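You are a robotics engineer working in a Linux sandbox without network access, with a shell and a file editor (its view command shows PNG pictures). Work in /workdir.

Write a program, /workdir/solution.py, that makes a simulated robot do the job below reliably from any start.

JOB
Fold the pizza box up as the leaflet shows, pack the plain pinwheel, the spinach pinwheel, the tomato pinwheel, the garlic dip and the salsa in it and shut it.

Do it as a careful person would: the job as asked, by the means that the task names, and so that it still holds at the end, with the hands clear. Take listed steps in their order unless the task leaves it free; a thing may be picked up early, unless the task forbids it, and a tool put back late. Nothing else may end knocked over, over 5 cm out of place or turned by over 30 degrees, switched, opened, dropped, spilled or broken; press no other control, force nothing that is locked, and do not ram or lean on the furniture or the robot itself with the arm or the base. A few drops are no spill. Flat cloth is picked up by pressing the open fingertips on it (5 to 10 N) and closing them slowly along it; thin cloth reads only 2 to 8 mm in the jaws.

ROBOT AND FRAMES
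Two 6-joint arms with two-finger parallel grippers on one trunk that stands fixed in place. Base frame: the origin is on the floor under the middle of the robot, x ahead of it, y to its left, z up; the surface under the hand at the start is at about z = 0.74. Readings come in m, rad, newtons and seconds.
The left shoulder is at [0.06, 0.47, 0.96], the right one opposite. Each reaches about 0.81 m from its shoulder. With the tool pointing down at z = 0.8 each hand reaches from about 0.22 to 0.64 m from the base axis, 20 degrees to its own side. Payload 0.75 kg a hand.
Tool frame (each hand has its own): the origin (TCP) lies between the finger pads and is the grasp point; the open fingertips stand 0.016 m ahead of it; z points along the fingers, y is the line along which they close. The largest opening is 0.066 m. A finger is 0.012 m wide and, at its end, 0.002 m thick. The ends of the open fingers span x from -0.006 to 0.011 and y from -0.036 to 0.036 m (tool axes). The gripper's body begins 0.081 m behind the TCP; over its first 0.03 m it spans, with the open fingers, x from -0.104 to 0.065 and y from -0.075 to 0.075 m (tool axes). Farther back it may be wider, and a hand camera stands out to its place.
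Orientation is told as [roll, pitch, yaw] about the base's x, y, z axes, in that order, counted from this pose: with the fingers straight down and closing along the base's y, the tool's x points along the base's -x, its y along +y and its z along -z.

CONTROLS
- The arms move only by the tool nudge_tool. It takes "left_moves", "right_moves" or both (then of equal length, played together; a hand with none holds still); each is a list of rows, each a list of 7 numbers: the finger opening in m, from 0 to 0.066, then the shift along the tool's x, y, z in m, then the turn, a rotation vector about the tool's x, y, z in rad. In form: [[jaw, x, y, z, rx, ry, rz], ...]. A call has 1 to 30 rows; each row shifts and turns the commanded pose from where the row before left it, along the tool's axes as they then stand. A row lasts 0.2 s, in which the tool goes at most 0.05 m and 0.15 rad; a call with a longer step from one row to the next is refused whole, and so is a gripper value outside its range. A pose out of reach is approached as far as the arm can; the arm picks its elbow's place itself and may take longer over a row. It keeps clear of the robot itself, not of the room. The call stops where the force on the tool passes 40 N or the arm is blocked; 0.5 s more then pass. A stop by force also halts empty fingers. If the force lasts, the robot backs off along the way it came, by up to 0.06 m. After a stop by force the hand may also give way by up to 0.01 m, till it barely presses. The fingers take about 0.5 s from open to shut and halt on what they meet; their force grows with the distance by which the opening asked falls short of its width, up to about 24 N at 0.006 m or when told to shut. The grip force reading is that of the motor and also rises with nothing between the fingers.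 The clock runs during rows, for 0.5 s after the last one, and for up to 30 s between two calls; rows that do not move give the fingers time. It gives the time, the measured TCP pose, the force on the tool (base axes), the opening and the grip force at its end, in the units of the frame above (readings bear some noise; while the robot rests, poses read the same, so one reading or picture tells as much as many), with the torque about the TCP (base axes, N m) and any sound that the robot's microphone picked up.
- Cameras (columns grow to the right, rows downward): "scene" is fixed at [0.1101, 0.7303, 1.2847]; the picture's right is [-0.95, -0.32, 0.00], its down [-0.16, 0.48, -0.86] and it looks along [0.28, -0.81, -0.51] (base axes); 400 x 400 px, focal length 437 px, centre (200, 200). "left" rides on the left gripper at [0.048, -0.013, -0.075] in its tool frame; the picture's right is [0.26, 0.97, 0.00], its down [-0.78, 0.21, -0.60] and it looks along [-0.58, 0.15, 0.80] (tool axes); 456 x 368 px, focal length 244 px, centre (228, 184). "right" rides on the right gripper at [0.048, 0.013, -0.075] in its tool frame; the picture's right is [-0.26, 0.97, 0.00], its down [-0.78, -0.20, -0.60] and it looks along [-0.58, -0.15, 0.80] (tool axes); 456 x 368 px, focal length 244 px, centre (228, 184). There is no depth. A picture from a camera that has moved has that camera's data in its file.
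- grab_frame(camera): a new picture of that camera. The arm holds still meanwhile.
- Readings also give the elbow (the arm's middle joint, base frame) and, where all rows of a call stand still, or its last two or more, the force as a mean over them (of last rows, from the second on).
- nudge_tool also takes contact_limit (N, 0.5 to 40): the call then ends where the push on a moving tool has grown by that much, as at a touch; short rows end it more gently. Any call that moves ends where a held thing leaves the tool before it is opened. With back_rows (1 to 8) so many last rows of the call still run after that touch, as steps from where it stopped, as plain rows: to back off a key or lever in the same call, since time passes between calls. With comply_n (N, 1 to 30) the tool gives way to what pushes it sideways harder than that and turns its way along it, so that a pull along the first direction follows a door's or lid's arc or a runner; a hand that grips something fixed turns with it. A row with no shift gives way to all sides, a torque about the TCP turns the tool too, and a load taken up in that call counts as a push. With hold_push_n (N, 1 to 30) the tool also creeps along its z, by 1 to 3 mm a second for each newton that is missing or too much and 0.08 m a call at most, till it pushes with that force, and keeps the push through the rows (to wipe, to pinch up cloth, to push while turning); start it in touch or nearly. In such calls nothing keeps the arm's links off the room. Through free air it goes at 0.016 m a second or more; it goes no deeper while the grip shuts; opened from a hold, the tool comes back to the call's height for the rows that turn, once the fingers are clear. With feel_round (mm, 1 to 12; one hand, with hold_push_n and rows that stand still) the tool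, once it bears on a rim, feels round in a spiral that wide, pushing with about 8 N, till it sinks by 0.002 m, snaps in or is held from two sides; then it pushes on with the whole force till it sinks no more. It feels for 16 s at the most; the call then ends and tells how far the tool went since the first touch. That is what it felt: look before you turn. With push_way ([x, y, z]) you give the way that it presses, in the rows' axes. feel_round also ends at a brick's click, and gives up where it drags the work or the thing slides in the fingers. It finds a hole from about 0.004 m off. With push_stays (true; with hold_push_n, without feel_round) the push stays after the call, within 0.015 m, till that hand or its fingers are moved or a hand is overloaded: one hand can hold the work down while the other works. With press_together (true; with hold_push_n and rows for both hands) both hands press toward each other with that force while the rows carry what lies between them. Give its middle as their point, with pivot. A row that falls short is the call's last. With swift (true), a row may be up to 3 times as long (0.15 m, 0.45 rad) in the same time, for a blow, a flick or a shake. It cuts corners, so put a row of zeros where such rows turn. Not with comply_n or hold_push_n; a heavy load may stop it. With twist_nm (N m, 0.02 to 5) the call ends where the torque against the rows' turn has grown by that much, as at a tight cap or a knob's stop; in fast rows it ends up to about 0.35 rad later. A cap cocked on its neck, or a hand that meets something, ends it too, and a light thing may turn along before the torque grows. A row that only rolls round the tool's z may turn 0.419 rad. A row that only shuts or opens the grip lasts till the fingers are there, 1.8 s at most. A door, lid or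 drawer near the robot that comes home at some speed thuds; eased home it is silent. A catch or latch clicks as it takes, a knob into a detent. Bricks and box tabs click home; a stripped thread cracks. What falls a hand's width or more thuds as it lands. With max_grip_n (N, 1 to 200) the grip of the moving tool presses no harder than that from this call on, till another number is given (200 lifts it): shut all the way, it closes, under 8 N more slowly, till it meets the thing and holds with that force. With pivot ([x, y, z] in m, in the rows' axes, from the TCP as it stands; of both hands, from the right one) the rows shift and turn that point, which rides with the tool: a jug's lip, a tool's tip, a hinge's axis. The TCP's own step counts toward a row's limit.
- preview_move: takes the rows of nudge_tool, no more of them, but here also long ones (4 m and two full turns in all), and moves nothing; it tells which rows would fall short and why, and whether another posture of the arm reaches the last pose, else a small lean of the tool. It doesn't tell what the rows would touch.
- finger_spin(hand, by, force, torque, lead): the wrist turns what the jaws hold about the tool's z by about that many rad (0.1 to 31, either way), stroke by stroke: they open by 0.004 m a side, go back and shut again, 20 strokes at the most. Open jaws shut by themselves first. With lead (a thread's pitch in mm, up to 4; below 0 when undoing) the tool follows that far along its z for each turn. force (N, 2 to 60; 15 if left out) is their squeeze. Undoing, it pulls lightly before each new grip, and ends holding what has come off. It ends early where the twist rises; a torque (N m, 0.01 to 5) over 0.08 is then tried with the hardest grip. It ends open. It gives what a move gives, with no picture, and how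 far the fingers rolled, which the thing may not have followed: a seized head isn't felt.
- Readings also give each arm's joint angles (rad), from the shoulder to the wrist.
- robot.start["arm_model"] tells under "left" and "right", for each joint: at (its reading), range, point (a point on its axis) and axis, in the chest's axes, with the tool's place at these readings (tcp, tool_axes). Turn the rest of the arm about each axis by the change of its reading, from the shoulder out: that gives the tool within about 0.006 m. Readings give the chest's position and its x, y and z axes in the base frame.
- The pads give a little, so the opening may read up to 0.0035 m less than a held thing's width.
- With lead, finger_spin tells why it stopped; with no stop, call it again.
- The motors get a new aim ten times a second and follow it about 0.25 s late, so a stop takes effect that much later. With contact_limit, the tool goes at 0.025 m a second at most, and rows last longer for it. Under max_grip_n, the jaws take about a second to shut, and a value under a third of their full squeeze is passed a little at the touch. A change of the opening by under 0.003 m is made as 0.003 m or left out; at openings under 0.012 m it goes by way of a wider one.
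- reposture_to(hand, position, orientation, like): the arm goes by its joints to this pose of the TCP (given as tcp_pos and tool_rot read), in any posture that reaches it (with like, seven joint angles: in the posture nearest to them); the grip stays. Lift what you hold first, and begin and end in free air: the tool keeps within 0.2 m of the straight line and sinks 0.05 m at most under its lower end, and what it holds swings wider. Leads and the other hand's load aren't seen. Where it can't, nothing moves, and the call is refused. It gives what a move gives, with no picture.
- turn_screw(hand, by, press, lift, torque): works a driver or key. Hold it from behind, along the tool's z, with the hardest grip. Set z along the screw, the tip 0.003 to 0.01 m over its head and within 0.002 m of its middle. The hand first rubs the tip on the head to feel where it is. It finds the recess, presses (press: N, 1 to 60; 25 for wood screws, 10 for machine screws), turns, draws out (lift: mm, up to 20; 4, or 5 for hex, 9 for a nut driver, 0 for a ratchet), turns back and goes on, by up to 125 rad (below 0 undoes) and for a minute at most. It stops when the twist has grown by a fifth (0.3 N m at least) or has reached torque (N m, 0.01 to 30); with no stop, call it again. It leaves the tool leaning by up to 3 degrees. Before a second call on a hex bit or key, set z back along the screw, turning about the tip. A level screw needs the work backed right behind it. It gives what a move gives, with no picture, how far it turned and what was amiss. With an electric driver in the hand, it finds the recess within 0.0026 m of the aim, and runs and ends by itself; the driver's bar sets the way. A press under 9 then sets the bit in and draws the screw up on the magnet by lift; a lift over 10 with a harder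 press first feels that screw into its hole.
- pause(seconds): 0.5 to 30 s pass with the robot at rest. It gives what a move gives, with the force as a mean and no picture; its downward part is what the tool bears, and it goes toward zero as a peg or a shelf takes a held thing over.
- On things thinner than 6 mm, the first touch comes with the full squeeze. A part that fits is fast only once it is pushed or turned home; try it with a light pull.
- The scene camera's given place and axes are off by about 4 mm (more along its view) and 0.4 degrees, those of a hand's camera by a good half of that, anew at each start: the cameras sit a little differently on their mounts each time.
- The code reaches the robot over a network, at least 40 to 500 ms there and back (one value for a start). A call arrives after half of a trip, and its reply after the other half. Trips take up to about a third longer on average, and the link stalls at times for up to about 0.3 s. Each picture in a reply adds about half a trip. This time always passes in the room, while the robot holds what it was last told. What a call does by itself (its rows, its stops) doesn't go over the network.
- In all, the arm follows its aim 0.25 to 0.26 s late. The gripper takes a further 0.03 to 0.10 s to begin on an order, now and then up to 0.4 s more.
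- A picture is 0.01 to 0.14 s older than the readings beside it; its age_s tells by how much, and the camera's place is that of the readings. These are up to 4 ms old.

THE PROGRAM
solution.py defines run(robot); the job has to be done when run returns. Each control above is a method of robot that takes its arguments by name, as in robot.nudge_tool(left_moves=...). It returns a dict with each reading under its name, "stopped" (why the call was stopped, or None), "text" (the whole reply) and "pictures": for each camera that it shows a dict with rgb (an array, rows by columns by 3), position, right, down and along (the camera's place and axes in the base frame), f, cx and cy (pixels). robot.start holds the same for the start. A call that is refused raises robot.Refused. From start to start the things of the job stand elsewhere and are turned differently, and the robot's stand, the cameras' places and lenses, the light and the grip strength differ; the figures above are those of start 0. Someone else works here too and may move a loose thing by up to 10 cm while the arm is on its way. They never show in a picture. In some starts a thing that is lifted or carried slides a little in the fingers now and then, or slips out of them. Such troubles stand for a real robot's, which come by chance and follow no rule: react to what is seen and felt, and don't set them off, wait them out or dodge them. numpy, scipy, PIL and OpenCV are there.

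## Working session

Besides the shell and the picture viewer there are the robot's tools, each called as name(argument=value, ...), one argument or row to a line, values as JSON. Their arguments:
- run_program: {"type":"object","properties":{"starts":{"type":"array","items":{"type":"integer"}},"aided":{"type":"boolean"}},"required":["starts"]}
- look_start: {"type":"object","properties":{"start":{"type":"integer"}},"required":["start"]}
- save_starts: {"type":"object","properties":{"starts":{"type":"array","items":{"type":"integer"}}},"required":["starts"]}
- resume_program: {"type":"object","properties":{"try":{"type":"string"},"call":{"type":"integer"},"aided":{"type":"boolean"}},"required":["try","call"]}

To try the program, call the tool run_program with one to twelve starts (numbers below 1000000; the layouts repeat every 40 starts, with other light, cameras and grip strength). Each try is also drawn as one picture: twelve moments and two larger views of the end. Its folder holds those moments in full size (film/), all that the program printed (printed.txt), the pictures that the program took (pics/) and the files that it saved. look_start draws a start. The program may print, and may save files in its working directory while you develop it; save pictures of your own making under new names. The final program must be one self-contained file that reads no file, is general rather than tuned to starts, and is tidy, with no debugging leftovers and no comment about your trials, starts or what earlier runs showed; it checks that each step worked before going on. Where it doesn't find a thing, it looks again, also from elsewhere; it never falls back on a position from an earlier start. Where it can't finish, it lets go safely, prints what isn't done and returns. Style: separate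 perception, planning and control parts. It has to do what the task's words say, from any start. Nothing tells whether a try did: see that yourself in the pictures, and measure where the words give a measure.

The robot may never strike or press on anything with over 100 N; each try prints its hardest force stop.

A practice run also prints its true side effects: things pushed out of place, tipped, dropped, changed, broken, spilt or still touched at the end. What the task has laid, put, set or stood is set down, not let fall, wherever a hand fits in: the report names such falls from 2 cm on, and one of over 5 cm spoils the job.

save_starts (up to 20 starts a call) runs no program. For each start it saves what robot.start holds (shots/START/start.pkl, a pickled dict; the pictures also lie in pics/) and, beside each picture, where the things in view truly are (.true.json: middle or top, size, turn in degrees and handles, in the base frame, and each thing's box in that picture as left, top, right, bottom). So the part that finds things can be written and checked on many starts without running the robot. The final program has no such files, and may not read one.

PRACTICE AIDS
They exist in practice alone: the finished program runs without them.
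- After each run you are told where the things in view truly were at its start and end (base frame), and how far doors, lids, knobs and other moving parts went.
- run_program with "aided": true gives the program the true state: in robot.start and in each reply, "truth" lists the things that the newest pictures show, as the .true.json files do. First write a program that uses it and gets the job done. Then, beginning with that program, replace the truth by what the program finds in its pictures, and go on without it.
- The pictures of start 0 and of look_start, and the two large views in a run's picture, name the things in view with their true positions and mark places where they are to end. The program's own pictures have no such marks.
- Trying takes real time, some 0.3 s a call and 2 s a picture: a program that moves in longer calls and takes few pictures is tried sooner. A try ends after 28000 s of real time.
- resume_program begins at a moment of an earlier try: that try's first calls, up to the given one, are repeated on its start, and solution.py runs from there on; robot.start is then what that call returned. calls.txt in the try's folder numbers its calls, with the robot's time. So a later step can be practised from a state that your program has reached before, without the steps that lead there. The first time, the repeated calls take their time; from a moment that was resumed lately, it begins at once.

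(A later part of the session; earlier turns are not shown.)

```bash
cd /workdir && cat src/f_job.py
```

```text
# ======================================================================================
# THE JOB
# ======================================================================================

class Hands(Workplace):
    """Carries out actions on the box."""

    holding = None

    def approach(self, option, hand):
        """Brings a hand to the start of its moves, and returns them as planned after a last look from there."""
        arm = self.arms[hand]
        for attempt in range(3):
            plan = option(self.box)
            misses = self.tracker.misses(hand, plan.contact, plan.panel)
            if self.tracker.doubt(misses) > 2.5:
                self.study(arm, [plan.contact], misses, 1.5, tries=2)
                plan = option(self.box)
            self.go(arm, plan.start.pose, plan.start.jaw)
            if self.look(arm) == DIFFERS:
                self.tracker.expect(slip=30)
                raise Trouble("the box is not where it was")
            fresh = option(self.box)
            sure = self.tracker.doubt(misses) < 2.5 + attempt
            if sure and np.linalg.norm((fresh.contact - plan.contact)[:3, 3]) < 0.012:
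                return fresh
        raise Trouble("the box does not keep its place")

    @contextmanager
    def doing(self, action, slip, creases, or_else=()):
        """Gets the hands ready for an action, and afterwards frees them and takes over its expected result."""
        spare, option, hold = self.room.choose(action, self.box)
        if spare < -3:
            raise Trouble("there is no room for the hands")
        arm = self.arms[option(self.box).hand]
        other = self.arms[OTHER[arm.hand]]
        self.park(arm if hold else other)
        try:
            if hold:
                self.holding = self.approach(hold, other.hand)
                self.lead(other, self.holding["near"])
            plan = self.approach(option, arm.hand)
            try:
                yield arm, plan
                self.lead(arm, plan["leave"], max_grip_n=200)
            except Trouble:
                self.back_off(arm)
                raise
            finally:
                unchanged = {name: angle for name, angle in self.box.angles.items() if abs(plan.result.angles[name] - angle) > 22}
                self.tracker.expect(plan.result, slip, creases, or_else or unchanged)
        finally:
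            self.end_hold()

    def end_hold(self):
        holding, self.holding = self.holding, None
        if holding:
            self.arms[holding.hand].follow(holding["leave"])

    @staticmethod
    def lead(arm, way, **options):
        if not arm.follow(way, **options):
            raise Trouble(f"the {arm.hand} hand was stopped")

    def back_off(self, arm):
        arm.move(jaw=max(arm.width + 14, 24), max_grip_n=200)
        arm.move(arm.aim @ shift(z=-50))

    def pinch(self, arm, plan):
        self.lead(arm, plan["near"])
        arm.grip()
        if arm.width < 0.9:
            raise Trouble("the fingers missed the card")

    def lift(self, name):
        with self.doing(lifting(name), 6, {name: 9}) as (arm, plan):
            self.lead(arm, plan["near"])
            arm.settle(1.2 if self.box.angles[name] < 5 else 3)
            self.lead(arm, plan["press"])
            self.lead(arm, plan["shut"], max_grip_n=5 if "ear" in name else 8)
            self.lead(arm, plan["work"])

    def squeeze(self, name):
        with self.doing(squeezing(name), 8, {name: 10, name.replace("side", "back ear"): 6}) as (arm, plan):
            self.lead(arm, plan["near"])
            self.lead(arm, plan["shut"], max_grip_n=200)
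            arm.grip()
            self.lead(arm, plan["work"])

    def handle(self, action, creases, seconds=0.0, slip=9, or_else=()):
        with self.doing(action, slip, creases, or_else) as (arm, plan):
            self.pinch(arm, plan)
            self.lead(arm, plan["work"])
            if seconds:
                arm.wait(seconds)
            self.lead(arm, plan["back"])

    def tip_forward(self):
        with self.doing(tipping_forward(), 8, {"front wall": 8, "wall top": 2, "inner wall": 2}) as (arm, plan):
            self.pinch(arm, plan)
            self.lead(arm, plan["work"])
            arm.wait(10)
            half = len(plan["back"]) // 2
            self.lead(arm, plan["back"][:half])
            self.end_hold()
            self.lead(arm, plan["back"][half:])

    def roll(self):
        """True if the tabs are heard to click home."""
        sprung = {"front wall": 50, "wall top": 55, "inner wall": 45}
        with self.doing(rolling_over(), 4, {"front wall": 1.5}, sprung) as (arm, plan):
            arm.clicks = 0
            self.lead(arm, plan["near"])
            arm.insist(plan["work"], 6)
            if arm.insist(plan["press"], 14)[2] < -6:
                raise Trouble("the ears do not give way")
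            arm.insist(plan["curl"], 8)
            for step in plan["sink"] + plan["shut"]:
                self.lead(arm, [step])
            arm.grip()
            if arm.width > 11:
                raise Trouble("the inner wall does not go home")
            for step in plan["rock"]:
                if not arm.clicks:
                    self.lead(arm, [step])
        if arm.clicks:
            self.tracker.rival = {}
        return arm.clicks > 0

    def press(self, action):
        """True if something is heard to click home."""
        with self.doing(action, 2, {}) as (arm, plan):
            arm.clicks = 0
            self.lead(arm, plan["near"])
            arm.wait(1)
        return arm.clicks > 0

    def push_lid(self, top):
        with self.doing(pushing_lid(top), 5, {"back wall": 7, "lid": 6}) as (arm, plan):
            self.lead(arm, plan["near"] + plan["work"])
            arm.wait(10)
            self.lead(arm, plan["back"])

    def shove(self, action):
        with self.doing(action, 15, {}) as (arm, plan):
            self.lead(arm, plan["near"])
            self.lead(arm, plan["work"], pace=0.7)

    def make_room(self, needs, liked):
        """Moves the box if the hands lack room for the coming actions, given as (action, crease angles)
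        with the next one first; True if it did."""
        spares = [self.room.choose(action, self.box.bent(angles))[0] for action, angles in needs]
        if min(spares) > 3:
            return False
        for moving, move in ((carrying, partial(self.handle, creases={})), (dragging, self.shove)):
            if moving(self.box, self.box.floor).options:
                spare, place = self.room.place_for(needs, liked, self.box, partial(moving, self.box))
                if spare > max(min(spares) + 3, -3) or spare > -3 > spares[0]:
                    move(moving(self.box, place))
                    return True
            if spares[0] > 0:
                break
        return False


class Job(Hands):
    """The leaflet's steps. Each looks at what the box is like and does the next thing, till its goal is seen to be met."""

    def achieve(self, step, creases, tries, goal):
        for _ in range(tries):
            try:
                if step():
                    return
            except Trouble as trouble:
                print(f"{goal}: {trouble}; trying again")
            self.check(self.right, creases)
        raise Trouble(goal)

    def raise_sides(self):
        def ease(side):
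            ear = side + " back ear"
            return min(self.room.choose(lifting(ear), self.box)[0], self.room.choose(tilting(side), self.box.bent({ear: 20}))[0], 5)

        for side in sorted(SIDES, key=ease, reverse=True):
            self.achieve(partial(self._raise_side, side), [side + " side", side + " back ear"], 24, f"fold the {side} side up")

    def _raise_side(self, side):
        wall, ear = side + " side", side + " back ear"
        angle = self.box.angles[wall]
        if angle > 79:
            return True
        stages = [(lifting(ear), {}), (tilting(side), {ear: 20}), (lifting(wall), {wall: 20}),
                  (squeezing(wall), {wall: 32}), (overbending(wall), {wall: 62})]
        stage = 4 if angle > 48 else 3 if angle > 28 else 2 if angle > 12 else int(self.box.angles[ear] > 12)
        if self.make_room([(stages[stage][0], {})] + stages[stage + 1:], (0.37 - 0.02 * SIDES[side], -0.2, 0)):
            return False
        if stage in (0, 2):
            self.lift(wall if stage else ear)
        elif stage == 1:
            self.handle(tilting(side), {wall: 8, ear: 5}, 8)
        elif stage == 3:
            self.squeeze(wall)
        else:
            self.handle(overbending(wall), {wall: 5, ear: 14, side + " front ear": 5}, 12)

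    def turn_ears_in(self, end):
        for side in SIDES:
            self.achieve(partial(self._turn_ear_in, side, end), [f"{side} {end} ear"], 8, f"turn the {side} {end} ear in")

    def _turn_ear_in(self, side, end):
        ear = f"{side} {end} ear"
        if self.box.angles[ear] > 72:
            return True
        ears = [f"{side} {end} ear" for side in SIDES]
        liked = (0.36, -0.22, 0) if end == "front" else (0.38, -0.1, 0)
        if not self.make_room([(rolling(name), {}) for name in ears if self.box.angles[name] <= 72], liked):
            self.handle(rolling(ear), {ear: 6}, 10 if end == "front" else 4)

    def roll_front_wall(self):
        self.achieve(self._roll_front_wall, ["front wall", "inner wall"], 8, "roll the front wall over")

    def _roll_front_wall(self):
        angles = self.box.angles
        if self.tracker.rival:
            return False
        if angles["front wall"] > 84 and angles["wall top"] + angles["inner wall"] > 165:
            self.press(seating_tabs())
            return True
        flat = angles["front wall"] < 14
        needs = [(tipping_forward(), {}), (rolling_over(), {"front wall": 25})] if flat else [(rolling_over(), {})]
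        if not self.make_room(needs, (0.38, -0.15, 0)):
            return self.tip_forward() if flat else self.roll()

    def raise_lid_flaps(self):
        for name, least in (("back wall", 25), ("far wing", 79), ("near wing", 79), ("flap", 76)):
            self.achieve(partial(self._raise_lid_part, name, least), [name], 7, f"fold the {name} up")

    def _raise_lid_part(self, name, least):
        angles = self.box.angles
        if angles[name] > least:
            return True
        raised = {"back wall": 35} if angles["back wall"] <= 25 else {}
        needs = [] if not raised else [(tipping_back(), {})]
        for wing in (side + " wing" for side in SIDES):
            if angles[wing] < 45:
                needs += [(raising_wing(wing), raised), (overbending(wing), {**raised, wing: 60})]
            elif angles[wing] <= 79:
                needs += [(overbending(wing), raised)]
        needs += [(raising_flap(), raised), (pushing_lid(20), raised)]
        if not self.make_room(needs, (0.38, -0.1, 0)):
            self.handle(needs[0][0], {name: 8, "back wall": 8 if raised else 3, "lid": 3},
                        1 if "wing" in name and angles[name] < 45 else 10)

    def raise_back_wall(self):
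        self.achieve(self._raise_back_wall, ["back wall", "lid"], 5, "fold the back wall up")

    def _raise_back_wall(self):
        if self.box.angles["back wall"] > 44:
            return True
        if not self.make_room([(pushing_lid(20), {})], (0.38, -0.1, 0)):
            self.push_lid(20)
```

```bash
cd /workdir && cat src/a_model.py src/c_plan.py
```

```text
"""Fold a pizza box from its flat blank, pack five things in it and shut it.

Parts of this file: models (arm, gripper, box), perception, control, planning, and the job.
Poses are 4 x 4 matrices in metres; a hand's pose is that of the point midway between its
fingertips. Places on the box are given in millimetres and angles in degrees.
"""
import itertools
import re
from collections import namedtuple
from contextlib import contextmanager
from functools import partial

import cv2
import numpy as np
from scipy.sparse.csgraph import dijkstra
from scipy.spatial.transform import Rotation

# ======================================================================================
# MODELS
# ======================================================================================

MM = 0.001
TABLE = 0.74
X, Y, Z = np.eye(3)


def pose(rotation=np.eye(3), position=(0, 0, 0)):
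    T = np.zeros((4, 4))
    T[:3, :3], T[:3, 3], T[3, 3] = rotation, position, 1
    return T


def shift(x=0.0, y=0.0, z=0.0):
    """A translation given in millimetres."""
    return pose(position=(x * MM, y * MM, z * MM))


def spin(vector):
    """The rotation matrix of a rotation vector."""
    return cv2.Rodrigues(np.asarray(vector, float))[0]


def turn(axis, degrees):
    return pose(spin(axis * np.radians(degrees)))


def rotation_vector(R):
    return Rotation.from_matrix(R[:3, :3]).as_rotvec()


def inverse(T):
    return pose(T[:3, :3].T, -T[:3, :3].T @ T[:3, 3])


def apply(T, points):
    return np.asarray(points) @ T[:3, :3].T + T[:3, 3]


def blend(A, B, k):
    return pose(A[:3, :3] @ spin(k * rotation_vector(A[:3, :3].T @ B[:3, :3])),
                A[:3, 3] + k * (B[:3, 3] - A[:3, 3]))


def steps(first, last, most):
    """Values from just after `first` to `last`, at most `most` apart."""
    return np.linspace(first, last, max(1, int(np.ceil(abs(last - first) / most))) + 1)[1:]


# ---- the arms ------------------------------------------------------------------------

SIGN = {"left": -1, "right": 1}
OTHER = {"left": "right", "right": "left"}
SHOULDER = {"left": np.array([0.06, 0.47, 0.96]), "right": np.array([0.06, -0.47, 0.96])}
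UPPER_ARM, FOREARM, HAND = np.array([0.05955, 0.0, 0.3]), 0.3, 0.2157
JOINT_RANGE = np.array([[-3.05, -1.815, 0.035, -3.05, -1.83, -3.05], [3.05, 1.222, 3.107, 3.05, 2.2, 3.05]])
WRIST_TO_TOOL = np.array([[0, 0, 1], [0, 1, 0], [-1, 0, 0.0]])
DOWN = pose(np.diag([-1.0, 1.0, -1.0]))
TIP_TO_TCP = shift(z=-16)
OPEN = 66.0


def read_pose(reply, hand):
    """A hand's pose as the robot reads it."""
    turned = Rotation.from_euler("xyz", reply[hand + "_tool_rot"]).as_matrix()
    return pose(turned, reply[hand + "_tcp_pos"]) @ DOWN @ inverse(TIP_TO_TCP)


def arm_chain(hand, q):
    """The hand's pose, the joints' axes and a point on each axis."""
    s, shoulder = SIGN[hand], SHOULDER[hand]
    waist = spin(Z * s * q[0])
    elbow = shoulder + waist @ spin(Y * q[1]) @ UPPER_ARM
    fore = waist @ spin(Y * (q[1] + q[2] - np.pi / 2))
    wrist = elbow + fore[:, 0] * FOREARM
    rolled = fore @ spin(X * s * q[3])
    last = rolled @ spin(Y * q[4]) @ spin(X * s * q[5])
    axes = np.array([s * Z, waist[:, 1], waist[:, 1], s * fore[:, 0], rolled[:, 1], s * last[:, 0]])
    points = np.array([shoulder, shoulder, elbow, elbow, wrist, wrist])
    return pose(last @ WRIST_TO_TOOL, wrist + last[:, 0] * HAND), axes, points


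def arm_joints(hand, T, like=None):
    """The joint angles for a hand pose, elbow up; None if it is too far.
    With `like`, the wrist takes the posture nearest to those angles."""
    s = SIGN[hand]
    w = T[:3, 3] - T[:3, 2] * HAND - SHOULDER[hand]
    upper, far = np.linalg.norm(UPPER_ARM), np.linalg.norm(w)
    if not 0.02 < far < upper + FOREARM - 1e-4:
        return None
    yaw, bend = np.arctan2(w[1], w[0]), np.arctan2(UPPER_ARM[0], UPPER_ARM[2])
    lift = np.arccos((upper ** 2 + far ** 2 - FOREARM ** 2) / (2 * upper * far))
    q1 = np.pi / 2 - np.arcsin(w[2] / far) - lift - bend
    q2 = np.pi + bend - np.arccos((upper ** 2 + FOREARM ** 2 - far ** 2) / (2 * upper * FOREARM))
    M = (spin(Z * yaw) @ spin(Y * (q1 + q2 - np.pi / 2))).T @ T[:3, :3] @ WRIST_TO_TOOL.T
    q = np.array([s * yaw, q1, q2, s * np.arctan2(M[1, 0], -M[2, 0]),
                  np.arccos(np.clip(M[0, 0], -1, 1)), s * np.arctan2(M[0, 1], M[0, 2])])
    if like is None:
        return q
    both = [like + (p - like + np.pi) % (2 * np.pi) - np.pi for p in (q, other_wrist(q))]
    return min(both, key=lambda p: np.abs(p - like).sum())


def other_wrist(q):
    """The same hand pose with the forearm rolled half a turn."""
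    return (q * [1, 1, 1, 1, -1, 1] + [0, 0, 0, np.pi, 0, np.pi] + np.pi) % (2 * np.pi) - np.pi


def joint_margin(q):
    return min((q - JOINT_RANGE[0]).min(), (JOINT_RANGE[1] - q).min())


def gravity_torques(hand, q):
    T, axes, points = arm_chain(hand, q)
    torque = np.zeros(6)
    for mass, centre, joints in ((0.8, (points[1] + points[2]) / 2, 2), (0.6, (points[2] + points[4]) / 2, 4),
                                 (0.8, points[4] + T[:3, 2] * 0.08, 6)):
        lever = centre - points[:joints]
        torque[:joints] += 9.81 * mass * (axes[:joints, 1] * lever[:, 0] - axes[:joints, 0] * lever[:, 1])
    return torque


# ---- the box -------------------------------------------------------------------------
# The blank's own frame lies in the middle of the floor, halfway through the card:
# u points to the far side, v to the front wall.

CARD = 2.6
SIDES = {"far": 1, "near": -1}


class Panel:
    """A stiff piece of the blank. Its frame sits on its crease: x runs out over the panel,
    y along the crease, and z out of the face that ends up inside the box."""

    def __init__(self, parent, crease, heading, outline):
        self.parent = parent
        self.flat = shift(*crease) @ turn(Z, heading)
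        self.outline = apply(inverse(self.flat), np.c_[outline, np.zeros(len(outline))] * MM)
        x, y = self.outline[:, 0], self.outline[:, 1]
        if (x * np.roll(y, -1) - y * np.roll(x, -1)).sum() < 0:
            self.outline = self.outline[::-1]
        self.length = x.max() / MM


def _panels():
    def both(half):
        return half + [(-u, v) for u, v in half[::-1]]

    panels = {
        "floor": Panel(None, (0, 0), 0, both([(96.5, -101.6), (96.5, 101.6)])),
        "front wall": Panel("floor", (0, 101.6), 90, both([(98, 101.6), (98, 150.5)])),
        "wall top": Panel("front wall", (0, 150.5), 90, both([(96, 150.5), (96, 157.4)])),
        "inner wall": Panel("wall top", (0, 157.4), 90, both(
            [(94.5, 157.4), (92, 203), (71, 203), (68, 206), (37, 206), (34, 203)])),
        "back wall": Panel("floor", (0, -101.6), -90, both([(96.5, -101.6), (96.5, -150.8)])),
        "lid": Panel("back wall", (0, -150.8), -90, both([(92.2, -150.8), (92.2, -343.5)])),
        "flap": Panel("lid", (0, -343.5), -90, both([(86, -343.5), (75, -383.5)])),
    }
    for side, s in SIDES.items():
        def sided(points):
            return [(s * u, v) for u, v in points]

        panels[side + " side"] = Panel("floor", (s * 96.5, 0), 90 - 90 * s, sided(
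            [(96.5, -98.2), (145.5, -98.2), (145.5, 98.2), (96.5, 98.2)]))
        panels[side + " front ear"] = Panel(side + " side", (s * 122, 98.2), 90, sided(
            [(100, 98.2), (143.5, 98.2), (143.5, 138), (134, 156.4), (100, 156.4)]))
        panels[side + " back ear"] = Panel(side + " side", (s * 122, -98.2), -90, sided(
            [(100, -98.2), (143.5, -98.2), (143.5, -138), (134, -156.4), (100, -156.4)]))
        panels[side + " wing"] = Panel("lid", (s * 92.2, -250), 90 - 90 * s, sided(
            [(92.2, -157), (103.5, -161.5), (114, -171.5), (122.3, -185), (131.1, -201), (131.1, -322), (92.2, -337)]))
    return panels


PANELS = _panels()
CREASES = list(PANELS)[1:]
HINGES = {name: inverse(PANELS[PANELS[name].parent].flat) @ PANELS[name].flat for name in CREASES}


def lineage(name):
    """A panel and the panels that carry it."""
    return [name] + lineage(PANELS[name].parent) if name else []


class Box:
    """The place of the box's floor and the angles of its creases."""

    def __init__(self, floor, angles):
        self.floor, self.angles, self._frames = floor, dict(angles), {"floor": floor}

    def bent(self, angles):
        return Box(self.floor, {**self.angles, **angles})

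    def placed(self, floor):
        return Box(floor, self.angles)

    def frame(self, name):
        if name not in self._frames:
            self._frames[name] = self.crease(name) @ turn(Y, -self.angles[name])
        return self._frames[name]

    def frames(self):
        return {name: self.frame(name) for name in PANELS}

    def crease(self, name):
        """The frame that a panel would have if it lay flat with the one that carries it."""
        return self.frame(PANELS[name].parent) @ HINGES[name]


def on_table(x, y, yaw):
    return pose(spin(Z * yaw), (x, y, TABLE + CARD * MM / 2))


# ---- the other things ----------------------------------------------------------------

LEAFLET_LEAN, LEAFLET = turn(Y, 28.6), np.array([0, 415, 301])
TRAY = np.array([270, 170, 12])


# ======================================================================================
# PLANNING
# ======================================================================================

FREE = np.zeros((2, 3))
Step = namedtuple("Step", "pose jaw push box", defaults=(None, FREE, None))


def pushing(force, at=0.0):
    """A force that the hand exerts, `at` millimetres from its middle along its closing line."""
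    return np.array([force, np.multiply(force, at)])


def down(newtons, at=0.0):
    return pushing(-Z * newtons, at)


Action = namedtuple("Action", "options holds", defaults=((),))
AMPLE = 14


class Trouble(Exception):
    """A step that cannot be done or did not work."""


def at_crease(crease, out, along, up, rise, flip, skew=0.0, offset=0.0):
    """A hand pose in a crease's frame. The hand's back points `rise` degrees up from the flat
    panel, leans by `skew` along the crease, and its jaws close across the crease. The point
    (out, along, up) lies `offset` from the hand's middle toward the inner finger."""
    grasp = pose(np.array([[0, 0, -1], [-flip, 0, 0], [0, flip, 0.0]]))
    return crease @ shift(out, along, up) @ turn(Y, -rise) @ shift(z=-offset) @ turn(Z, skew) @ grasp


def on_panel(crease, angle, out, along, flip, skew=0.0, ahead=0.0):
    """The hand with its fingertips on either face of a panel that is folded by `angle`."""
    return at_crease(crease @ turn(Y, -angle), out, along, 0, ahead, flip, skew)


# ---- keeping clear -------------------------------------------------------------------

def block(frame, low, high, margin):
    """A solid between two corners (mm) of a frame, to be kept `margin` millimetres away from."""
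    low, high = np.array(low, float), np.array(high, float)
    return inverse(frame @ shift(*(low + high) / 2)), np.abs(high - low) / 2 * MM, margin * MM


def beam(a, b, radius, margin):
    frame = pose(Rotation.align_vectors([b - a], [Z])[0].as_matrix(), a)
    return block(frame, (-radius, -radius, -radius), (radius, radius, np.linalg.norm(b - a) / MM + radius), margin)


class Solids:
    def __init__(self, blocks):
        self.to_local, self.halves, self.margins = (np.array(part) for part in zip(*blocks))

    def gap(self, points, radii):
        """How many millimetres a set of balls has to spare."""
        local = points @ self.to_local[:, :3, :3].transpose(0, 2, 1) + self.to_local[:, None, :3, 3]
        beyond = np.abs(local) - self.halves[:, None]
        distance = np.linalg.norm(np.maximum(beyond, 0), axis=2) + np.minimum(beyond.max(2), 0)
        return (distance - radii - self.margins[:, None]).min() / MM


HAND_PARTS = [((-35, -75, -127), (35, 75, -97)), ((-104, -25, -150), (-35, 25, -100)), ((35, -30, -125), (62, 30, -90))]
HAND_POINTS = np.concatenate([
    np.stack(np.meshgrid(*[np.linspace(a, b, int((b - a) / 26) + 2) for a, b in zip(*part)]), -1).reshape(-1, 3)
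    for part in HAND_PARTS]) * MM
FINGER_POINTS = np.array([(x, y, -back) for back, xs, ys in (
    (0, (-1.3, 8.2), (0, 3)), (15, (-7, 11), (1.5, 9)), (30, (-12, 14), (3, 15)), (50, (-19, 2, 17), (5, 22)),
    (75, (-25, -4, 17), (7, 28))) for x in xs for y in ys], float)
ROBOT = Solids([block(np.eye(4), (-200, -620, 770), (160, 620, 830), 22)]
               + [block(pose(position=shoulder), low, high, 22) for shoulder in SHOULDER.values()
                  for low, high in (((-100, -100, -130), (90, 100, -85)), ((-55, -55, -85), (55, 55, 30)))])


def arm_balls(T, joints, jaw):
    """Balls (middles, radii) that cover a hand, its wrist and its forearm; the fingers' come first."""
    fingers = (FINGER_POINTS + [0, jaw / 2, 0]) * MM
    hand = apply(T, np.r_[fingers, fingers * [1, -1, 1], HAND_POINTS])
    links = np.r_[np.linspace(apply(T, (0, 0, -0.15)), joints[4], 3), np.linspace(joints[4], joints[2], 9)[1:]]
    return np.r_[hand, links], np.r_[np.zeros(len(hand)), np.full(len(links), 0.036)]


def box_blocks(box, margin):
    return [block(frame, PANELS[name].outline.min(0) / MM, PANELS[name].outline.max(0) / MM, margin)
            for name, frame in box.frames().items()]


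def table_block(margin):
    return block(np.eye(4), (-1000, -1500, 0), (1500, 1500, TABLE / MM), margin)


class Room:
    """What the arms must keep clear of, and ways and viewpoints that do so."""

    def __init__(self, tracker, arms):
        self.tracker, self.arms, self.random = tracker, arms, np.random.default_rng(0)
        self.things = {"unseen": [block(np.eye(4), (500, -900, 740), (900, 900, 1010), 0),
                                  block(np.eye(4), (150, -900, 740), (900, 900, 870), 0)]}

    def _things(self):
        return [part for thing in self.things.values() for part in thing]

    def _arm_blocks(self, hand, q, jaw, margin):
        T, joints = self.tracker.arm(hand, q)
        return [block(T, *part, margin) for part in HAND_PARTS] + [
            block(T, (-20, -jaw / 2 - 22, -97), (16, jaw / 2 + 22, 0), margin - 10),
            beam(apply(T, (0, 0, -0.15)), joints[4], 36, margin), beam(joints[4], joints[2], 36, margin),
            beam(joints[2], joints[1], 40, margin)]

    def solids(self, hand):
        """All that is in the way of a hand that travels."""
        other = self.arms[OTHER[hand]]
        return Solids([table_block(12)] + self._things() + box_blocks(self.tracker.box, 14)
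                      + self._arm_blocks(other.hand, other.q, other.jaw, 30))

    def gap(self, hand, q, jaw, solids):
        """The millimetres that a posture has to spare; the joints' ends and a straight wrist count as well."""
        T, _, joints = arm_chain(hand, q)
        reach = (0.602 - np.linalg.norm(joints[4] - joints[0])) / MM
        return min(ROBOT.gap(*arm_balls(T, joints, jaw)), solids.gap(*arm_balls(*self.tracker.arm(hand, q), jaw)),
                   (joint_margin(q) - 0.04) * 200, (q[4] - 0.22) * 200, reach)

    def spare(self, plan, holder=None, floor=-np.inf):
        """The millimetres that an arm has to spare while its fingers work on the box, beside
        a hand that holds the box down. Below `floor`, the exact figure does not matter."""
        blocks = self._things()
        if holder:
            blocks += self._arm_blocks(holder.hand, self.tracker.joints_for(holder.hand, holder.contact), holder.jaw, 25)
        solids, least, q, checked = Solids(blocks), np.inf, None, []
        for step in (step for part in plan.parts.values() for step in part[:-1:4] + part[-1:]):
            q = self.tracker.joints_for(plan.hand, step.pose, q)
            least = -1000 if q is None else min(least, self.gap(plan.hand, q, plan.jaw, solids))
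            if least <= max(floor, -1000):
                return least
            checked.append((step, q))
        for step, q in checked:
            points, radii = (part[2 * len(FINGER_POINTS):] for part in arm_balls(*self.tracker.arm(plan.hand, q), 0))
            gap = Solids([table_block(2)] + (box_blocks(step.box, 2) if step.box else [])).gap(points, radii)
            least = min(least, gap) if gap < 0 else least
        return least

    def room_for(self, box):
        """The millimetres that the box has to spare at its place."""
        points = np.concatenate([apply(frame, RIMS[name][0][::3]) for name, frame in box.frames().items()])
        return min(Solids(self._things()).gap(points, 0) + 6, ROBOT.gap(points, 0) + 16)

    def choose(self, action, box, floor=-np.inf):
        """The first way of doing an action that has ample room, or else the roomiest: (spare, option, hold)."""
        best = floor, None, None
        for hold in action.holds or [None]:
            holder = hold and hold(box)
            limit = min(AMPLE, self.spare(holder, floor=best[0]) if hold else AMPLE)
            for option in action.options:
                if best[0] >= limit:
                    break
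                spare = min(limit, self.spare(option(box), holder, best[0]))
                if spare > best[0]:
                    best = spare, option, hold
            if best[0] >= AMPLE:
                break
        return best

    def place_for(self, needs, liked, box, carry):
        """The place nearest to a liked one where the box has room for some actions, given as
        (action, crease angles), and to which `carry` can bring it: (spare, place)."""
        best, allowed = (-60, None), min(0, self.room_for(box)) - 2
        offsets = itertools.product(np.arange(-45, 46, 15), np.arange(-90, 91, 30), np.arange(-20, 21, 10))
        for x, y, yaw in sorted(offsets, key=lambda offset: np.linalg.norm(np.multiply(offset, (1, 0.7, 2.5)))):
            place = on_table(liked[0] + x * MM, liked[1] + y * MM, np.radians(liked[2] + yaw))
            spare = min(AMPLE, self.room_for(box.placed(place)) + AMPLE / 2)
            for need in list(needs) if spare > best[0] else ():
                spare = min(spare, self.choose(need[0], box.bent(need[1]).placed(place), best[0] + 1)[0])
                if spare <= best[0] + 1:
                    needs, spare = [need] + [other for other in needs if other is not need], best[0]
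                    break
            if spare > best[0] and all(self.room_for(shape) > allowed for shape in slide(place, box)[0][1:-1:2]):
                spare = min(spare, self.choose(carry(place), box, best[0] - AMPLE / 2)[0] + AMPLE / 2)
                best = max(best, (spare, place), key=lambda pair: pair[0])
            if best[0] >= AMPLE - np.hypot(x, y) / 12:
                break
        return best

    def route(self, hand, goal, jaw):
        """Postures that lead through free air from where the arm is to the goal."""
        start, solids = self.arms[hand].aim_q, self.solids(hand)
        nodes = [start, goal] + [q for end in (start, goal) for q in self._ways_out(hand, end)]
        ends = [(q, min(0, self.gap(hand, q, jaw, solids)) - 1.5) for q in (start, goal)]

        def free(a, b):
            for k in sorted(steps(0, 1, 0.014 / max(travel(a, b), 1e-6)), key=lambda k: abs(k - 0.5)):
                q = a + k * (b - a)
                allowed = min(least * max(0, 1 - travel(q, end) / 0.12) for end, least in ends)
                if self.gap(hand, q, jaw, solids) < allowed - 0.5:
                    return False
            return True

        known = {}
        for _ in range(5):
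            lengths = np.array([[travel(a, b) + 0.1 * np.abs(a - b).max() + 0.02 for b in nodes] for a in nodes])
            while True:
                for pair in (pair for pair, ok in known.items() if not ok):
                    lengths[pair] = lengths[pair[::-1]] = np.inf
                before = dijkstra(lengths, indices=1, return_predecessors=True)[1]
                if before[0] < 0:
                    break
                path = [0]
                while path[-1] != 1:
                    path.append(before[path[-1]])
                for pair in zip(path, path[1:]):
                    if pair not in known:
                        known[pair] = free(nodes[pair[0]], nodes[pair[1]])
                    if not known[pair]:
                        break
                else:
                    return [nodes[k] for k in path[1:]]
            tries = (start + self.random.random(6) * (goal - start) + self.random.normal([0, -0.3, 0, 0, 0, 0], 0.35)
                     for _ in range(400))
            nodes += itertools.islice((q for q in tries if self.gap(hand, q, jaw, solids) > 8), 10)
        raise Trouble(f"the {hand} hand finds no free way")

    def _ways_out(self, hand, q):
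        T = self.tracker.hand_pose(hand, q)
        poses = [T @ shift(z=-40), T @ shift(z=-90), shift(z=50) @ T, shift(z=130) @ T]
        postures = [self.tracker.joints_for(hand, place, q) for place in poses]
        return [q for q in postures + [q - [0, 0.25, 0, 0, 0, 0], q - [0, 0.6, -0.1, 0, 0, 0]] if q is not None]

    def viewpoints(self, hand, target, like, distances, spread=50, count=40):
        """Free postures, turned up to `spread` degrees from the pose `like`, that show the target above the fingers."""
        solids, found = self.solids(hand), []
        focal, centre, _ = self.tracker.lens[hand]
        for _ in range(count * 15):
            turned = self.random.uniform(-1, 1, 3) * np.radians(spread) * [0.8, 0.8, 1.4]
            place = pose(like[:3, :3] @ spin(turned)) @ self.tracker.mount[hand]
            ray = place[:3, :3] @ np.r_[(self.random.uniform((180, 75), (290, 125)) - centre) / focal, 1]
            place[:3, 3] = target - ray / np.linalg.norm(ray) * self.random.uniform(*distances)
            q = self.tracker.joints_for(hand, place @ inverse(self.tracker.mount[hand]))
            if q is not None and ray[2] < -0.3 and self.gap(hand, q, OPEN, solids) > 6:
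                found.append(q)
            if len(found) == count:
                break
        return found


def travel(a, b):
    """About how far the hand's parts go between two postures, in metres."""
    return np.abs(a - b) @ [0.5, 0.5, 0.4, 0.2, 0.2, 0.1]


def leaning(hand, place, lean):
    """The hand over a place, its back leaning toward its shoulder and its camera on that side."""
    away = place - SHOULDER[hand]
    return pose(position=place) @ turn(Z, np.degrees(np.arctan2(away[1], away[0]))) @ turn(Y, -lean) @ DOWN
```

```bash
cd /workdir && cat src/c_plan2.py src/c_plan3.py src/e_work.py
```

```text
# ---- what a hand does to the box -----------------------------------------------------
# Each function here turns some choices and the box as it is into a Plan.

class Plan:
    """One hand's moves for one action, in named parts. `contact` is the hand's pose when it takes
    hold of `panel`, and `result` is the box as it should be afterwards."""

    def __init__(self, hand, panel, contact, result, **parts):
        self.hand, self.panel, self.contact, self.result, self.parts = hand, panel, contact, result, parts
        self.start = next(iter(parts.values()))[0]
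        self.jaw = max(step.jaw or 0 for part in parts.values() for step in part)

    def __getitem__(self, part):
        return self.parts[part]


def sprung_back(angle):
    """The angle that a crease keeps when it has been held at `angle` for some seconds."""
    return float(np.clip(0.64 * (angle - 11.5), 0, 85))


def edge_lift(name, flip, along, box):
    """One finger presses the card down just inside a crease while the other drags the panel's edge up."""
    crease, angle, length = box.crease(name), box.angles[name], PANELS[name].length
    inner = max(-12, length - 62.3)
    width, level = length * np.cos(np.radians(angle)) - inner, -1.8
    first = level if angle < 5 else 1

    def at(up, lean, opening, jaw=None, newtons=0):
        return Step(at_crease(crease, inner, along, up + CARD / 2, 90 + lean, flip, offset=opening / 2),
                    jaw, down(newtons, flip * 10))

    return Plan("right", name, at(0, level, OPEN).pose, box.bent({name: angle + 12}),
                near=[at(55, level, OPEN, OPEN), at(8 + length * np.sin(np.radians(angle)), level, OPEN)],
                press=[at(4, level, OPEN), at(0, level, OPEN), at(0, level, OPEN, None, 11), at(0, level, OPEN, None, 22)]
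                + ([at(0, first, width + 3, width + 3, 22)] if angle >= 5 else []),
                shut=[at(0, first, width, 0, 22)],
                work=[at(0, lean, width, None, 22 - lean / 3.5) for lean in (*steps(first, 12, 2), *steps(12, 42, 3.5))],
                leave=[at(1, 25, OPEN, OPEN), at(35, 17, OPEN)])


def squeeze_up(name, flip, along, box):
    """One finger presses the floor down while the other pushes a slanting wall upright; both then bend it further."""
    crease = box.crease(name)

    def at(up, jaw, newtons=0):
        return Step(at_crease(crease, -10, along, up + CARD / 2, 90, flip, offset=jaw / 2), jaw, down(newtons, flip * jaw / 3))

    def held(angle):
        return Step(shift(z=np.interp(angle, (90, 110), (4, 18))) @ on_panel(crease, angle, 4, along, flip))

    return Plan("right", name, at(0, OPEN).pose, box.bent({name: 57}),
                near=[at(70, OPEN), at(12, OPEN), at(0, OPEN), at(0, OPEN, 10), at(0, OPEN, 20)],
                shut=[at(0, jaw, 20) for jaw in steps(OPEN, 16, 5)] + [at(1, 16), held(90)._replace(jaw=0)],
                work=[held(angle) for angle in (*steps(90, 132, 4), *steps(132, 90, 7))],
                leave=[at(2, 50), at(70, OPEN)])


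Grasp = namedtuple("Grasp", "panel out along flip skew angle", defaults=(0.0, None))
SCOOP = 47
DOUBLE_WALL = 6.9


def handling(grasp, course, box):
    """The right hand pinches a panel, which thereby takes the grasp's angle if it has one, and
    leads the box through the shapes of a course: there, and back to where the card is slack."""
    name, extra = grasp.panel, DOUBLE_WALL * (grasp.panel == "front wall")
    grip = shift(z=extra / 2) @ on_panel(np.eye(4), 0, grasp.out, grasp.along, grasp.flip, grasp.skew)
    held = box if grasp.angle is None else box.bent({name: grasp.angle})
    there, back, result = course(held)
    contact = held.frame(name) @ grip
    if grasp.angle == SCOOP:
        length = PANELS[name].length
        near = [Step(at_crease(box.crease(name), out, grasp.along, up, 50, grasp.flip, grasp.skew, offset=-15), 30)
                for out, up in ((length + 38, 50), (length + 9, 8), (length - 15, 4))] + [Step(contact, 12)]
        result = result.bent({name: max(box.angles[name], sprung_back(SCOOP))})
    else:
        entry = pose(contact[:3, :3], (box.frame(name) @ grip)[:3, 3])
        near = [Step(entry @ shift(z=-70), 38 + extra, box=box), Step(entry), Step(contact, 15 + extra)]
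    there, back = ([Step(shape.frame(name) @ grip, box=shape) for shape in shapes] for shapes in (there, back))
    last = (there + back)[-1].pose
    return Plan("right", name, contact, result, near=near, work=there, back=back,
                leave=[Step(last, 28 + extra), Step(last @ shift(z=-55))])


def morph(box, angles, most=5):
    """The shapes on the way from a box's own angles to some others."""
    widest = max(abs(angle - box.angles[name]) for name, angle in angles.items())
    return [box.bent({name: box.angles[name] + k * (angle - box.angles[name]) for name, angle in angles.items()})
            for k in steps(0, 1, most / max(widest, 1e-6))]


def slide(place, box):
    shapes = [box.placed(blend(box.floor, place, k)) for k in steps(0, 1, 0.1)]
    return shapes, [], shapes[-1]


def bend(tops, box):
    slack = {name: max(sprung_back(top - 4), min(box.angles[name], top + 11.5)) for name, top in tops.items()}
    return morph(box, tops), morph(box.bent(tops), slack, 8), box.bent(slack)


def tip(name, top, box):
    """The box is tipped up about one of the floor's creases, whose panel stays on the table."""
    crease, slack = box.crease(name), max(sprung_back(top), box.angles[name])

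    def shape(tilt, angle):
        return box.bent({name: angle}).placed(crease @ turn(Y, tilt) @ inverse(crease) @ box.floor)

    return ([shape(tilt, max(tilt, box.angles[name])) for tilt in steps(0, top, 4)],
            [shape(tilt, max(tilt, slack)) for tilt in steps(top, 0, 5)], box.bent({name: slack}))


def hold_down(hand, spot, lean, heading, jaw, box, newtons=21):
    """Both fingertips press on a spot of the box; the hand's back leans to the side `heading` degrees from the box's u."""
    contact = box.floor @ shift(*spot) @ turn(Z, heading + 180) @ turn(Y, -lean) @ DOWN @ shift(x=-8.2 if lean else 0)
    return Plan(hand, "floor", contact, box,
                near=[Step(shift(z=75) @ contact, jaw, box=box), Step(shift(z=12) @ contact), Step(contact, box=box),
                      Step(contact, None, down(newtons / 2)), Step(contact, None, down(newtons))],
                leave=[Step(contact), Step(shift(z=30) @ contact @ shift(z=-60))])


def drag(spot, lean, heading, place, box):
    """Both fingertips press on the card and take it along over the table."""
    hold = hold_down("right", spot, lean, heading, OPEN, box, 16)
    poses = [shape.floor @ inverse(box.floor) @ hold.contact for shape in slide(place, box)[0]]
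    return Plan("right", "floor", hold.contact, box.placed(place), near=hold["near"],
                work=[Step(T, None, down(16)) for T in poses], leave=[Step(poses[-1]), Step(shift(z=60) @ poses[-1])])


ROLLED = {"front wall": 90, "wall top": 81, "inner wall": 99}
UPRIGHT = {f"{side} {part}": 89.5 for side in SIDES for part in ("side", "front ear")}


def roll_over(along, flip, skew, box):
    """One finger pushes the front wall up and the inner wall over, presses close to the crease till
    the ears have drawn the sides upright, and takes the inner wall down. The other finger has come to
    lie outside the front wall by then, and both squeeze the tabs along the floor into their slots."""
    crease, (wall0, top0, inner0) = box.crease("front wall"), (box.angles[name] for name in ROLLED)
    curl0 = top0 + inner0

    def place(x, z, rise, jaw, lean, push):
        return Step(at_crease(crease, x, along, z, rise, flip, lean, offset=jaw / 2), jaw, push)

    def at(wall, curl, out, newtons=0.0, away=0.0):
        bent = max(inner0 + min(13, (curl - curl0) / 2), curl - 95)
        shape = box.bent({"front wall": wall, "wall top": curl - bent, "inner wall": bent})
        inner, heading = inverse(crease) @ shape.frame("inner wall"), wall + curl
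        x, _, z = apply(inner, np.array([out, 0, -CARD / 2 - away - np.interp(heading, (90, 150), (7, 2))]) * MM) / MM
        rise = np.interp(heading, (60, 140, 180, 205, 230), (48, 55, 68, 78, 90))
        behind = np.interp(heading, (120, 190, 220), (14, 9, 2.5)) + 49 * np.cos(np.radians(wall))
        jaw = np.clip((behind - x) / np.sin(np.radians(rise)), 4, OPEN)
        level = np.interp(heading, (150, 165, 200, 225), (1, 0, 0.5, 0))
        return place(x, z, rise, jaw, skew * np.interp(heading, (60, 200), (0.3, 1)),
                     pushing(crease[:3, :3] @ inner[:3, 2] * newtons * [level, level, 1], flip * jaw / 2))

    bow = max(20, curl0 + 10)
    rising = [at(wall0 + k * (91 - wall0), curl0 + k * (bow - curl0), 37, 5 * k * k) for k in steps(0, 1, 0.1)]
    sinking = [place(-36, z, 90, 38, skew, down(newtons, flip * 19)) for z, newtons in ((14, 5), (7, 4), (3.5, 4))]
    shut = [place(2 - jaw, 3.5, 90, jaw, skew, down(2, flip * jaw / 2)) for jaw in steps(38, 9, 4)]
    return Plan("left", "inner wall", at(wall0, curl0, 37).pose, box.bent({**ROLLED, **UPRIGHT}),
                near=[at(wall0, curl0, out, 0, away) for out, away in ((80, 12), (48, 12), (37, 4))] + rising,
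                work=[at(91, curl, 37, 5) for curl in steps(bow, max(bow, 62), 11)],
                press=[at(*mark) for mark in ((89, 70, 31, 7), (88, 78, 25, 9), (88, 86, 20, 11), (88, 94, 17, 13),
                                              (88, 100, 16, 15), (89, 104, 16, 15), (89, 104, 16, 15))],
                curl=[at(*mark) for mark in ((89, 108, 22, 11), (89, 114, 28, 9), (89, 122, 33, 8), (89, 135, 37, 7))],
                sink=sinking, shut=shut,
                rock=[place(-3.5, 3.5, 90 + lean, 0, skew, down(2)) for lean in (7, -5, 9, 0)],
                leave=[Step(shut[-1].pose), Step(shut[-1].pose, 30), Step(shut[-1].pose @ shift(z=-75))])


def lid_push(top, across, skew, box):
    """Both fingertips push the lid from behind: first at its far end, then near its crease, so
    that the back wall is upright before the lid bends over it as far as `top` degrees."""
    wall, lid = box.angles["back wall"], box.angles["lid"]

    def at(wall, lid, away=0.0, newtons=0.0):
        shape, slope = box.bent({"back wall": wall, "lid": lid}), wall + lid
        out = np.interp(slope, (40, 62, 85, 125, 180), (150, 110, 48, 55, 80))
        rise = np.interp(slope, (35, 62, 90, 130, 180), (8, 22, 42, 58, 72))
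        x, _, z = apply(inverse(box.crease("back wall")) @ shape.frame("lid"), np.array([out, 0, -CARD / 2 - away]) * MM) / MM
        hand = at_crease(box.crease("back wall"), x, across, z, rise, 1, skew * np.cos(np.radians(rise))) @ turn(Z, -90)
        push = shape.frame("lid")[:3, 2] * newtons + box.floor[:3, 1] * newtons * 0.3
        return Step(hand @ shift(x=1.3), 50, pushing(push), shape)

    upright = max(lid, min(top, 22))
    work = [at(wall + k * (92 - wall), lid + k * (upright - lid), newtons=2 * k) for k in steps(0, 1, 0.07)]
    work += [at(92, angle, newtons=np.interp(angle, (30, 70), (2, 7))) for angle in steps(upright, top, 3)]
    if top < 80:
        result = box.bent({"back wall": sprung_back(90), "lid": max(lid, sprung_back(top))})
        back = [at(92 + k * (sprung_back(90) - 92), top + k * (result.angles["lid"] - top)) for k in steps(0, 1, 0.1)]
    else:
        result, back = box.bent({"back wall": 90, "lid": 90, "flap": 90, "far wing": 90, "near wing": 90}), [at(90, 90)]
    return Plan("right", "lid", at(wall, lid).pose, result,
                near=[Step(at(wall, lid, 12).pose @ shift(z=-50), 50, box=box), at(wall, lid, 12)], work=work, back=back,
                leave=[Step(back[-1].pose @ shift(z=-60))])


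# ---- the ways in which each action may be done, the best first -------------------------

FLIPS = (1, -1)
ALONG_WALL = (0, -35, 35, -65, 65)


def lifting(name):
    return Action([partial(edge_lift, name, flip, along) for along in ((0,) if "ear" in name else ALONG_WALL) for flip in FLIPS])


def squeezing(name):
    return Action([partial(squeeze_up, name, flip, along) for along in ALONG_WALL for flip in FLIPS])


def pinching(grasps, course, holds=()):
    return Action([partial(handling, grasp, course) for grasp in grasps], holds)


def slanting_ear_grasps(side):
    s = SIDES[side]
    return [Grasp(side + " back ear", 40, 4 * s, flip, skew * s, SCOOP) for skew in (12, 3, 22) for flip in FLIPS]


def wall_grasps(name, angle=None, out=27, aside=55):
    return [Grasp(name, out, along, flip, skew, angle) for skew in (0, -18, 18) for along in (0, -aside, aside) for flip in FLIPS]


def floor_holds():
    return [partial(hold_down, "left", (u, v, CARD / 2), lean, heading, OPEN)
            for v in (10, 32) for u, heading in ((0, 100), (-20, 115)) for lean in (32, 38)]


def tilting(side):
    """A slanting ear serves as a handle to give its side a first bend."""
    return pinching(slanting_ear_grasps(side), partial(bend, {side + " side": 50}))


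def overbending(name):
    if "wing" in name:
        return pinching(wall_grasps(name, 84, 26, 30), partial(bend, {name: 147}), floor_holds())
    return pinching(wall_grasps(name, 84, 33), partial(bend, {name: 146}))


def rolling(ear):
    up = SIDES[ear.split()[0]] * (1 if "back" in ear else -1)
    return pinching([Grasp(ear, 36, 4 * up, flip, skew * up) for skew in (90, 78, 102) for flip in FLIPS],
                    partial(bend, {ear: 147}))


def tipping_forward():
    grasps = [Grasp(side + " side", 30, -along * SIDES[side], flip, -skew * SIDES[side])
              for side in ("near", "far") for skew in (35, 45) for along in (65, 35) for flip in FLIPS]
    holds = [partial(hold_down, "left", (0, 135, CARD / 2), lean, heading, 14) for lean in (30, 37) for heading in (100, 120)]
    return pinching(grasps, partial(tip, "front wall", 52), holds)


def rolling_over():
    return Action([partial(roll_over, along, flip, skew) for skew in (15, 27) for along in (15, 40) for flip in FLIPS],
                  [partial(hold_down, "right", (u, -35, CARD / 2), lean, -90, OPEN) for lean in (34, 26) for u in (0, 30)])


def seating_tabs():
    return Action([partial(hold_down, "right", (u, 98, 52), 0, heading, OPEN, newtons=26) for u in (0, -30) for heading in (-90, 90)])


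def tipping_back():
    return pinching(wall_grasps("front wall"), partial(tip, "back wall", 70))


def raising_wing(wing):
    s = SIDES[wing.split()[0]]
    return pinching([Grasp(wing, 22, -54 * s, flip, -skew * s) for skew in (65, 78, 90) for flip in FLIPS],
                    partial(bend, {wing: 118}), floor_holds())


def raising_flap():
    return pinching([Grasp("flap", 20, along, flip, skew) for skew in (0, -15, 15) for along in (0, -35, 35) for flip in FLIPS],
                    partial(bend, {"flap": 146}), floor_holds())


def pushing_lid(top):
    funnels = [partial(hold_down, "left", (u, 99, 50.2), lean, 90, 44, newtons=14) for lean in (38, 46) for u in (0, -35)]
    return Action([partial(lid_push, top, across, skew) for skew in (0, -20, 20) for across in (0, -30, 30)],
                  funnels if top > 80 else floor_holds())


def carrying(box, place):
    grasps = wall_grasps("front wall") if box.angles["inner wall"] > 80 else []
    for side in SIDES:
        if box.angles[side + " side"] > 55:
            grasps += wall_grasps(side + " side", max(84, box.angles[side + " side"]))
        elif box.angles[side + " back ear"] > 12:
            grasps += slanting_ear_grasps(side)
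    return pinching(grasps, partial(slide, place))


def dragging(box, place):
    return Action([partial(drag, (u, v, CARD / 2), lean, heading, place)
                   for v in (-90, -170, 0) for u in (0, 50, -50) for lean, heading in ((0, -90), (20, -120))])


class Workplace:
    """Both arms with what is known about the room: goes to places and looks at things."""

    def __init__(self, robot):
        self.tracker = Tracker(robot.start)
        self.arms = {hand: Arm(robot, hand, self.tracker) for hand in SIGN}
        self.left, self.right = self.arms["left"], self.arms["right"]
        self.room = Room(self.tracker, self.arms)
        self.tray = self.view = None

    @property
    def box(self):
        return self.tracker.box

    def go(self, arm, goal, jaw=OPEN):
        """Through free air to a pose or a posture."""
        q = goal if np.ndim(goal) == 1 else self.tracker.joints_for(arm.hand, goal)
        if q is None:
            raise Trouble(f"the {arm.hand} hand cannot reach")
        arm.anchor()
        if not arm.swing(self.room.route(arm.hand, q, max(jaw, arm.jaw)), jaw):
            raise Trouble(f"the {arm.hand} arm was stopped on its way")

    def park(self, arm):
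        rest = pose(position=(0.29, -0.52 * SIGN[arm.hand], 1.06)) @ DOWN
        if np.linalg.norm((arm.pose - rest)[:3, 3]) > 0.03:
            self.go(arm, rest)

    def look(self, arm, search=0.0):
        sight = arm.sight()
        verdict = self.tracker.correct(sight, search)
        self.view = self.tracker.camera(arm.hand, arm.q, arm.heading), sight.picture
        return verdict

    def look_at(self, arm, target, distances, like=DOWN, spread=30):
        """Takes the nearest of some viewpoints of a place."""
        views = self.room.viewpoints(arm.hand, np.asarray(target), like, distances, spread, 8)
        views = views or self.room.viewpoints(arm.hand, np.asarray(target), like, (0.15, 0.55), 80, 4)
        if not views:
            raise Trouble(f"the {arm.hand} hand finds nowhere to look from")
        self.go(arm, min(views, key=lambda q: travel(q, arm.q)))

    def find_box(self, arm, within=0.13):
        """Looks for the box from high up, wherever it has got to."""
        for attempt in range(6):
            self.look_at(arm, apply(self.box.floor, (0, self.room.random.uniform(-0.08, 0.05), 0)), (0.34, 0.46),
                         spread=20 + 10 * attempt)
            if self.look(arm, within) == FITS and self.tracker.last.matched > 300:
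                return
        raise Trouble("the box is not to be seen")

    def study(self, arm, spots, measures, within, distances=(0.14, 0.3), tries=4):
        """Looks at some spots, given as hand poses, till the doubt about some measures is small."""
        for attempt in range(tries):
            views = [q for T in spots for q in self.room.viewpoints(
                arm.hand, T[:3, 3], T, distances, 45 + 10 * attempt, 40 // len(spots))]
            if not views:
                distances = (distances[0], distances[1] + 0.1)
                continue
            self.go(arm, min(views, key=lambda q: np.log(self.tracker.doubt(measures, arm.hand, q) + within / 2)
                             + 0.25 * travel(q, arm.q)))
            verdict = self.look(arm)
            if verdict == DIFFERS and self.look(arm, 0.05) != FITS:
                self.find_box(arm)
            elif verdict == FITS and self.tracker.doubt(measures) < within:
                return

    def check(self, arm, creases):
        """Looks how far some creases are bent."""
        places = [apply(self.box.frame(name), PANELS[name].outline.mean(0)) for name in creases]
        spots = [leaning(arm.hand, place, 15) @ turn(Z, roll) for place in places for roll in (-70, 0, 70)]
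        self.study(arm, spots, self.tracker.bends(creases), 1.5)

    def survey(self):
        """Finds the blank and what stands round it, and learns the errors of both arms on the blank's outline."""
        right, left = self.right, self.left
        for arm in (right, left):
            arm.anchor()
        self.park(left)
        self.find_box(right, 0.2)
        self.room.things["unseen"] = [block(np.eye(4), (500, -900, 740), (900, 900, 1010), 0),
                                      block(np.eye(4), (150, 0, 740), (900, 900, 870), 0)]
        self._learn_arm(right, [(u, v) for u in (-120, 120) for v in (-260, -120, 100)], 3)
        leaflet = self._find(right, find_leaflet, (0.66, -0.2, 0.84), turn(Y, -50) @ DOWN, "leaflet")
        self.room.things["leaflet"] = [block(leaflet, -LEAFLET / 2 * [0, 1, 0], LEAFLET * [0, 0.5, 1] + [150, 0, 0], 14)]
        self.tracker.lookalikes += faces(leaflet, -LEAFLET / 2 * [0, 1, 0], LEAFLET * [0, 0.5, 1])
        self.room.things["unseen"] = [block(np.eye(4), (150, 0, 740), (900, 900, 870), 0)]
        self._learn_arm(right, [(u, v) for u in (-120, 120) for v in (-260, -120, 100)], 4)
        self.park(right)
        self._learn_arm(left, [(u, 150) for u in (-100, 0, 100)], 3, (0.28, 0.42))
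        self.tray = self._find(left, find_tray, (0.44, 0.2, TABLE), DOWN, "tray")
        self.room.things["tray"] = [block(self.tray, -TRAY / 2 * [1, 1, 0], TRAY / 2 + [0, 0, 19], 8)]
        self.look_at(left, (0.43, 0.42, TABLE), (0.36, 0.46))
        self.look(left)
        clutter = [(np.eye(4), (*spots.min(0) / MM, 740), (*spots.max(0) / MM, 855)) for spots in find_clutter(*self.view)]
        self.room.things["clutter"] = [block(*heap, 10) for heap in clutter]
        for thing in clutter + [(self.tray, -TRAY / 2 * [0.85, 0.8, 0], TRAY / 2 * [0.85, 0.8, 4])]:
            self.tracker.lookalikes += faces(*thing)
        del self.room.things["unseen"]
        self._learn_arm(left, [(u, 150) for u in (-100, 0, 100)], 4)

    def _learn_arm(self, arm, places, looks, distances=(0.14, 0.36)):
        spots = [leaning(arm.hand, apply(self.box.floor, np.array([u, v, 0]) * MM), 30) @ turn(X, lean) @ turn(Z, roll)
                 for (u, v), (lean, roll) in zip(itertools.cycle(places), itertools.product((-25, 25), (-100, 0, 100)))]
        misses = np.concatenate([self.tracker.misses(arm.hand, T, "floor") for T in spots])
        joints = np.degrees(np.eye(len(FIRST_SPREAD))[PART[arm.hand, "joints"]])
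        self.study(arm, spots, np.r_[misses, joints], 0, distances, looks)

    def _find(self, arm, finder, where, like, name):
        views = []
        for attempt in range(6):
            self.look_at(arm, where + self.room.random.normal(0, 0.02 * attempt, 3) * [1, 1, 0], (0.34, 0.48), like)
            self.look(arm)
            views.append(self.view)
            found = finder(views[-3:]) if len(views) > 1 else None
            if found is not None:
                return found
        raise Trouble(f"the {name} is not to be seen")
```

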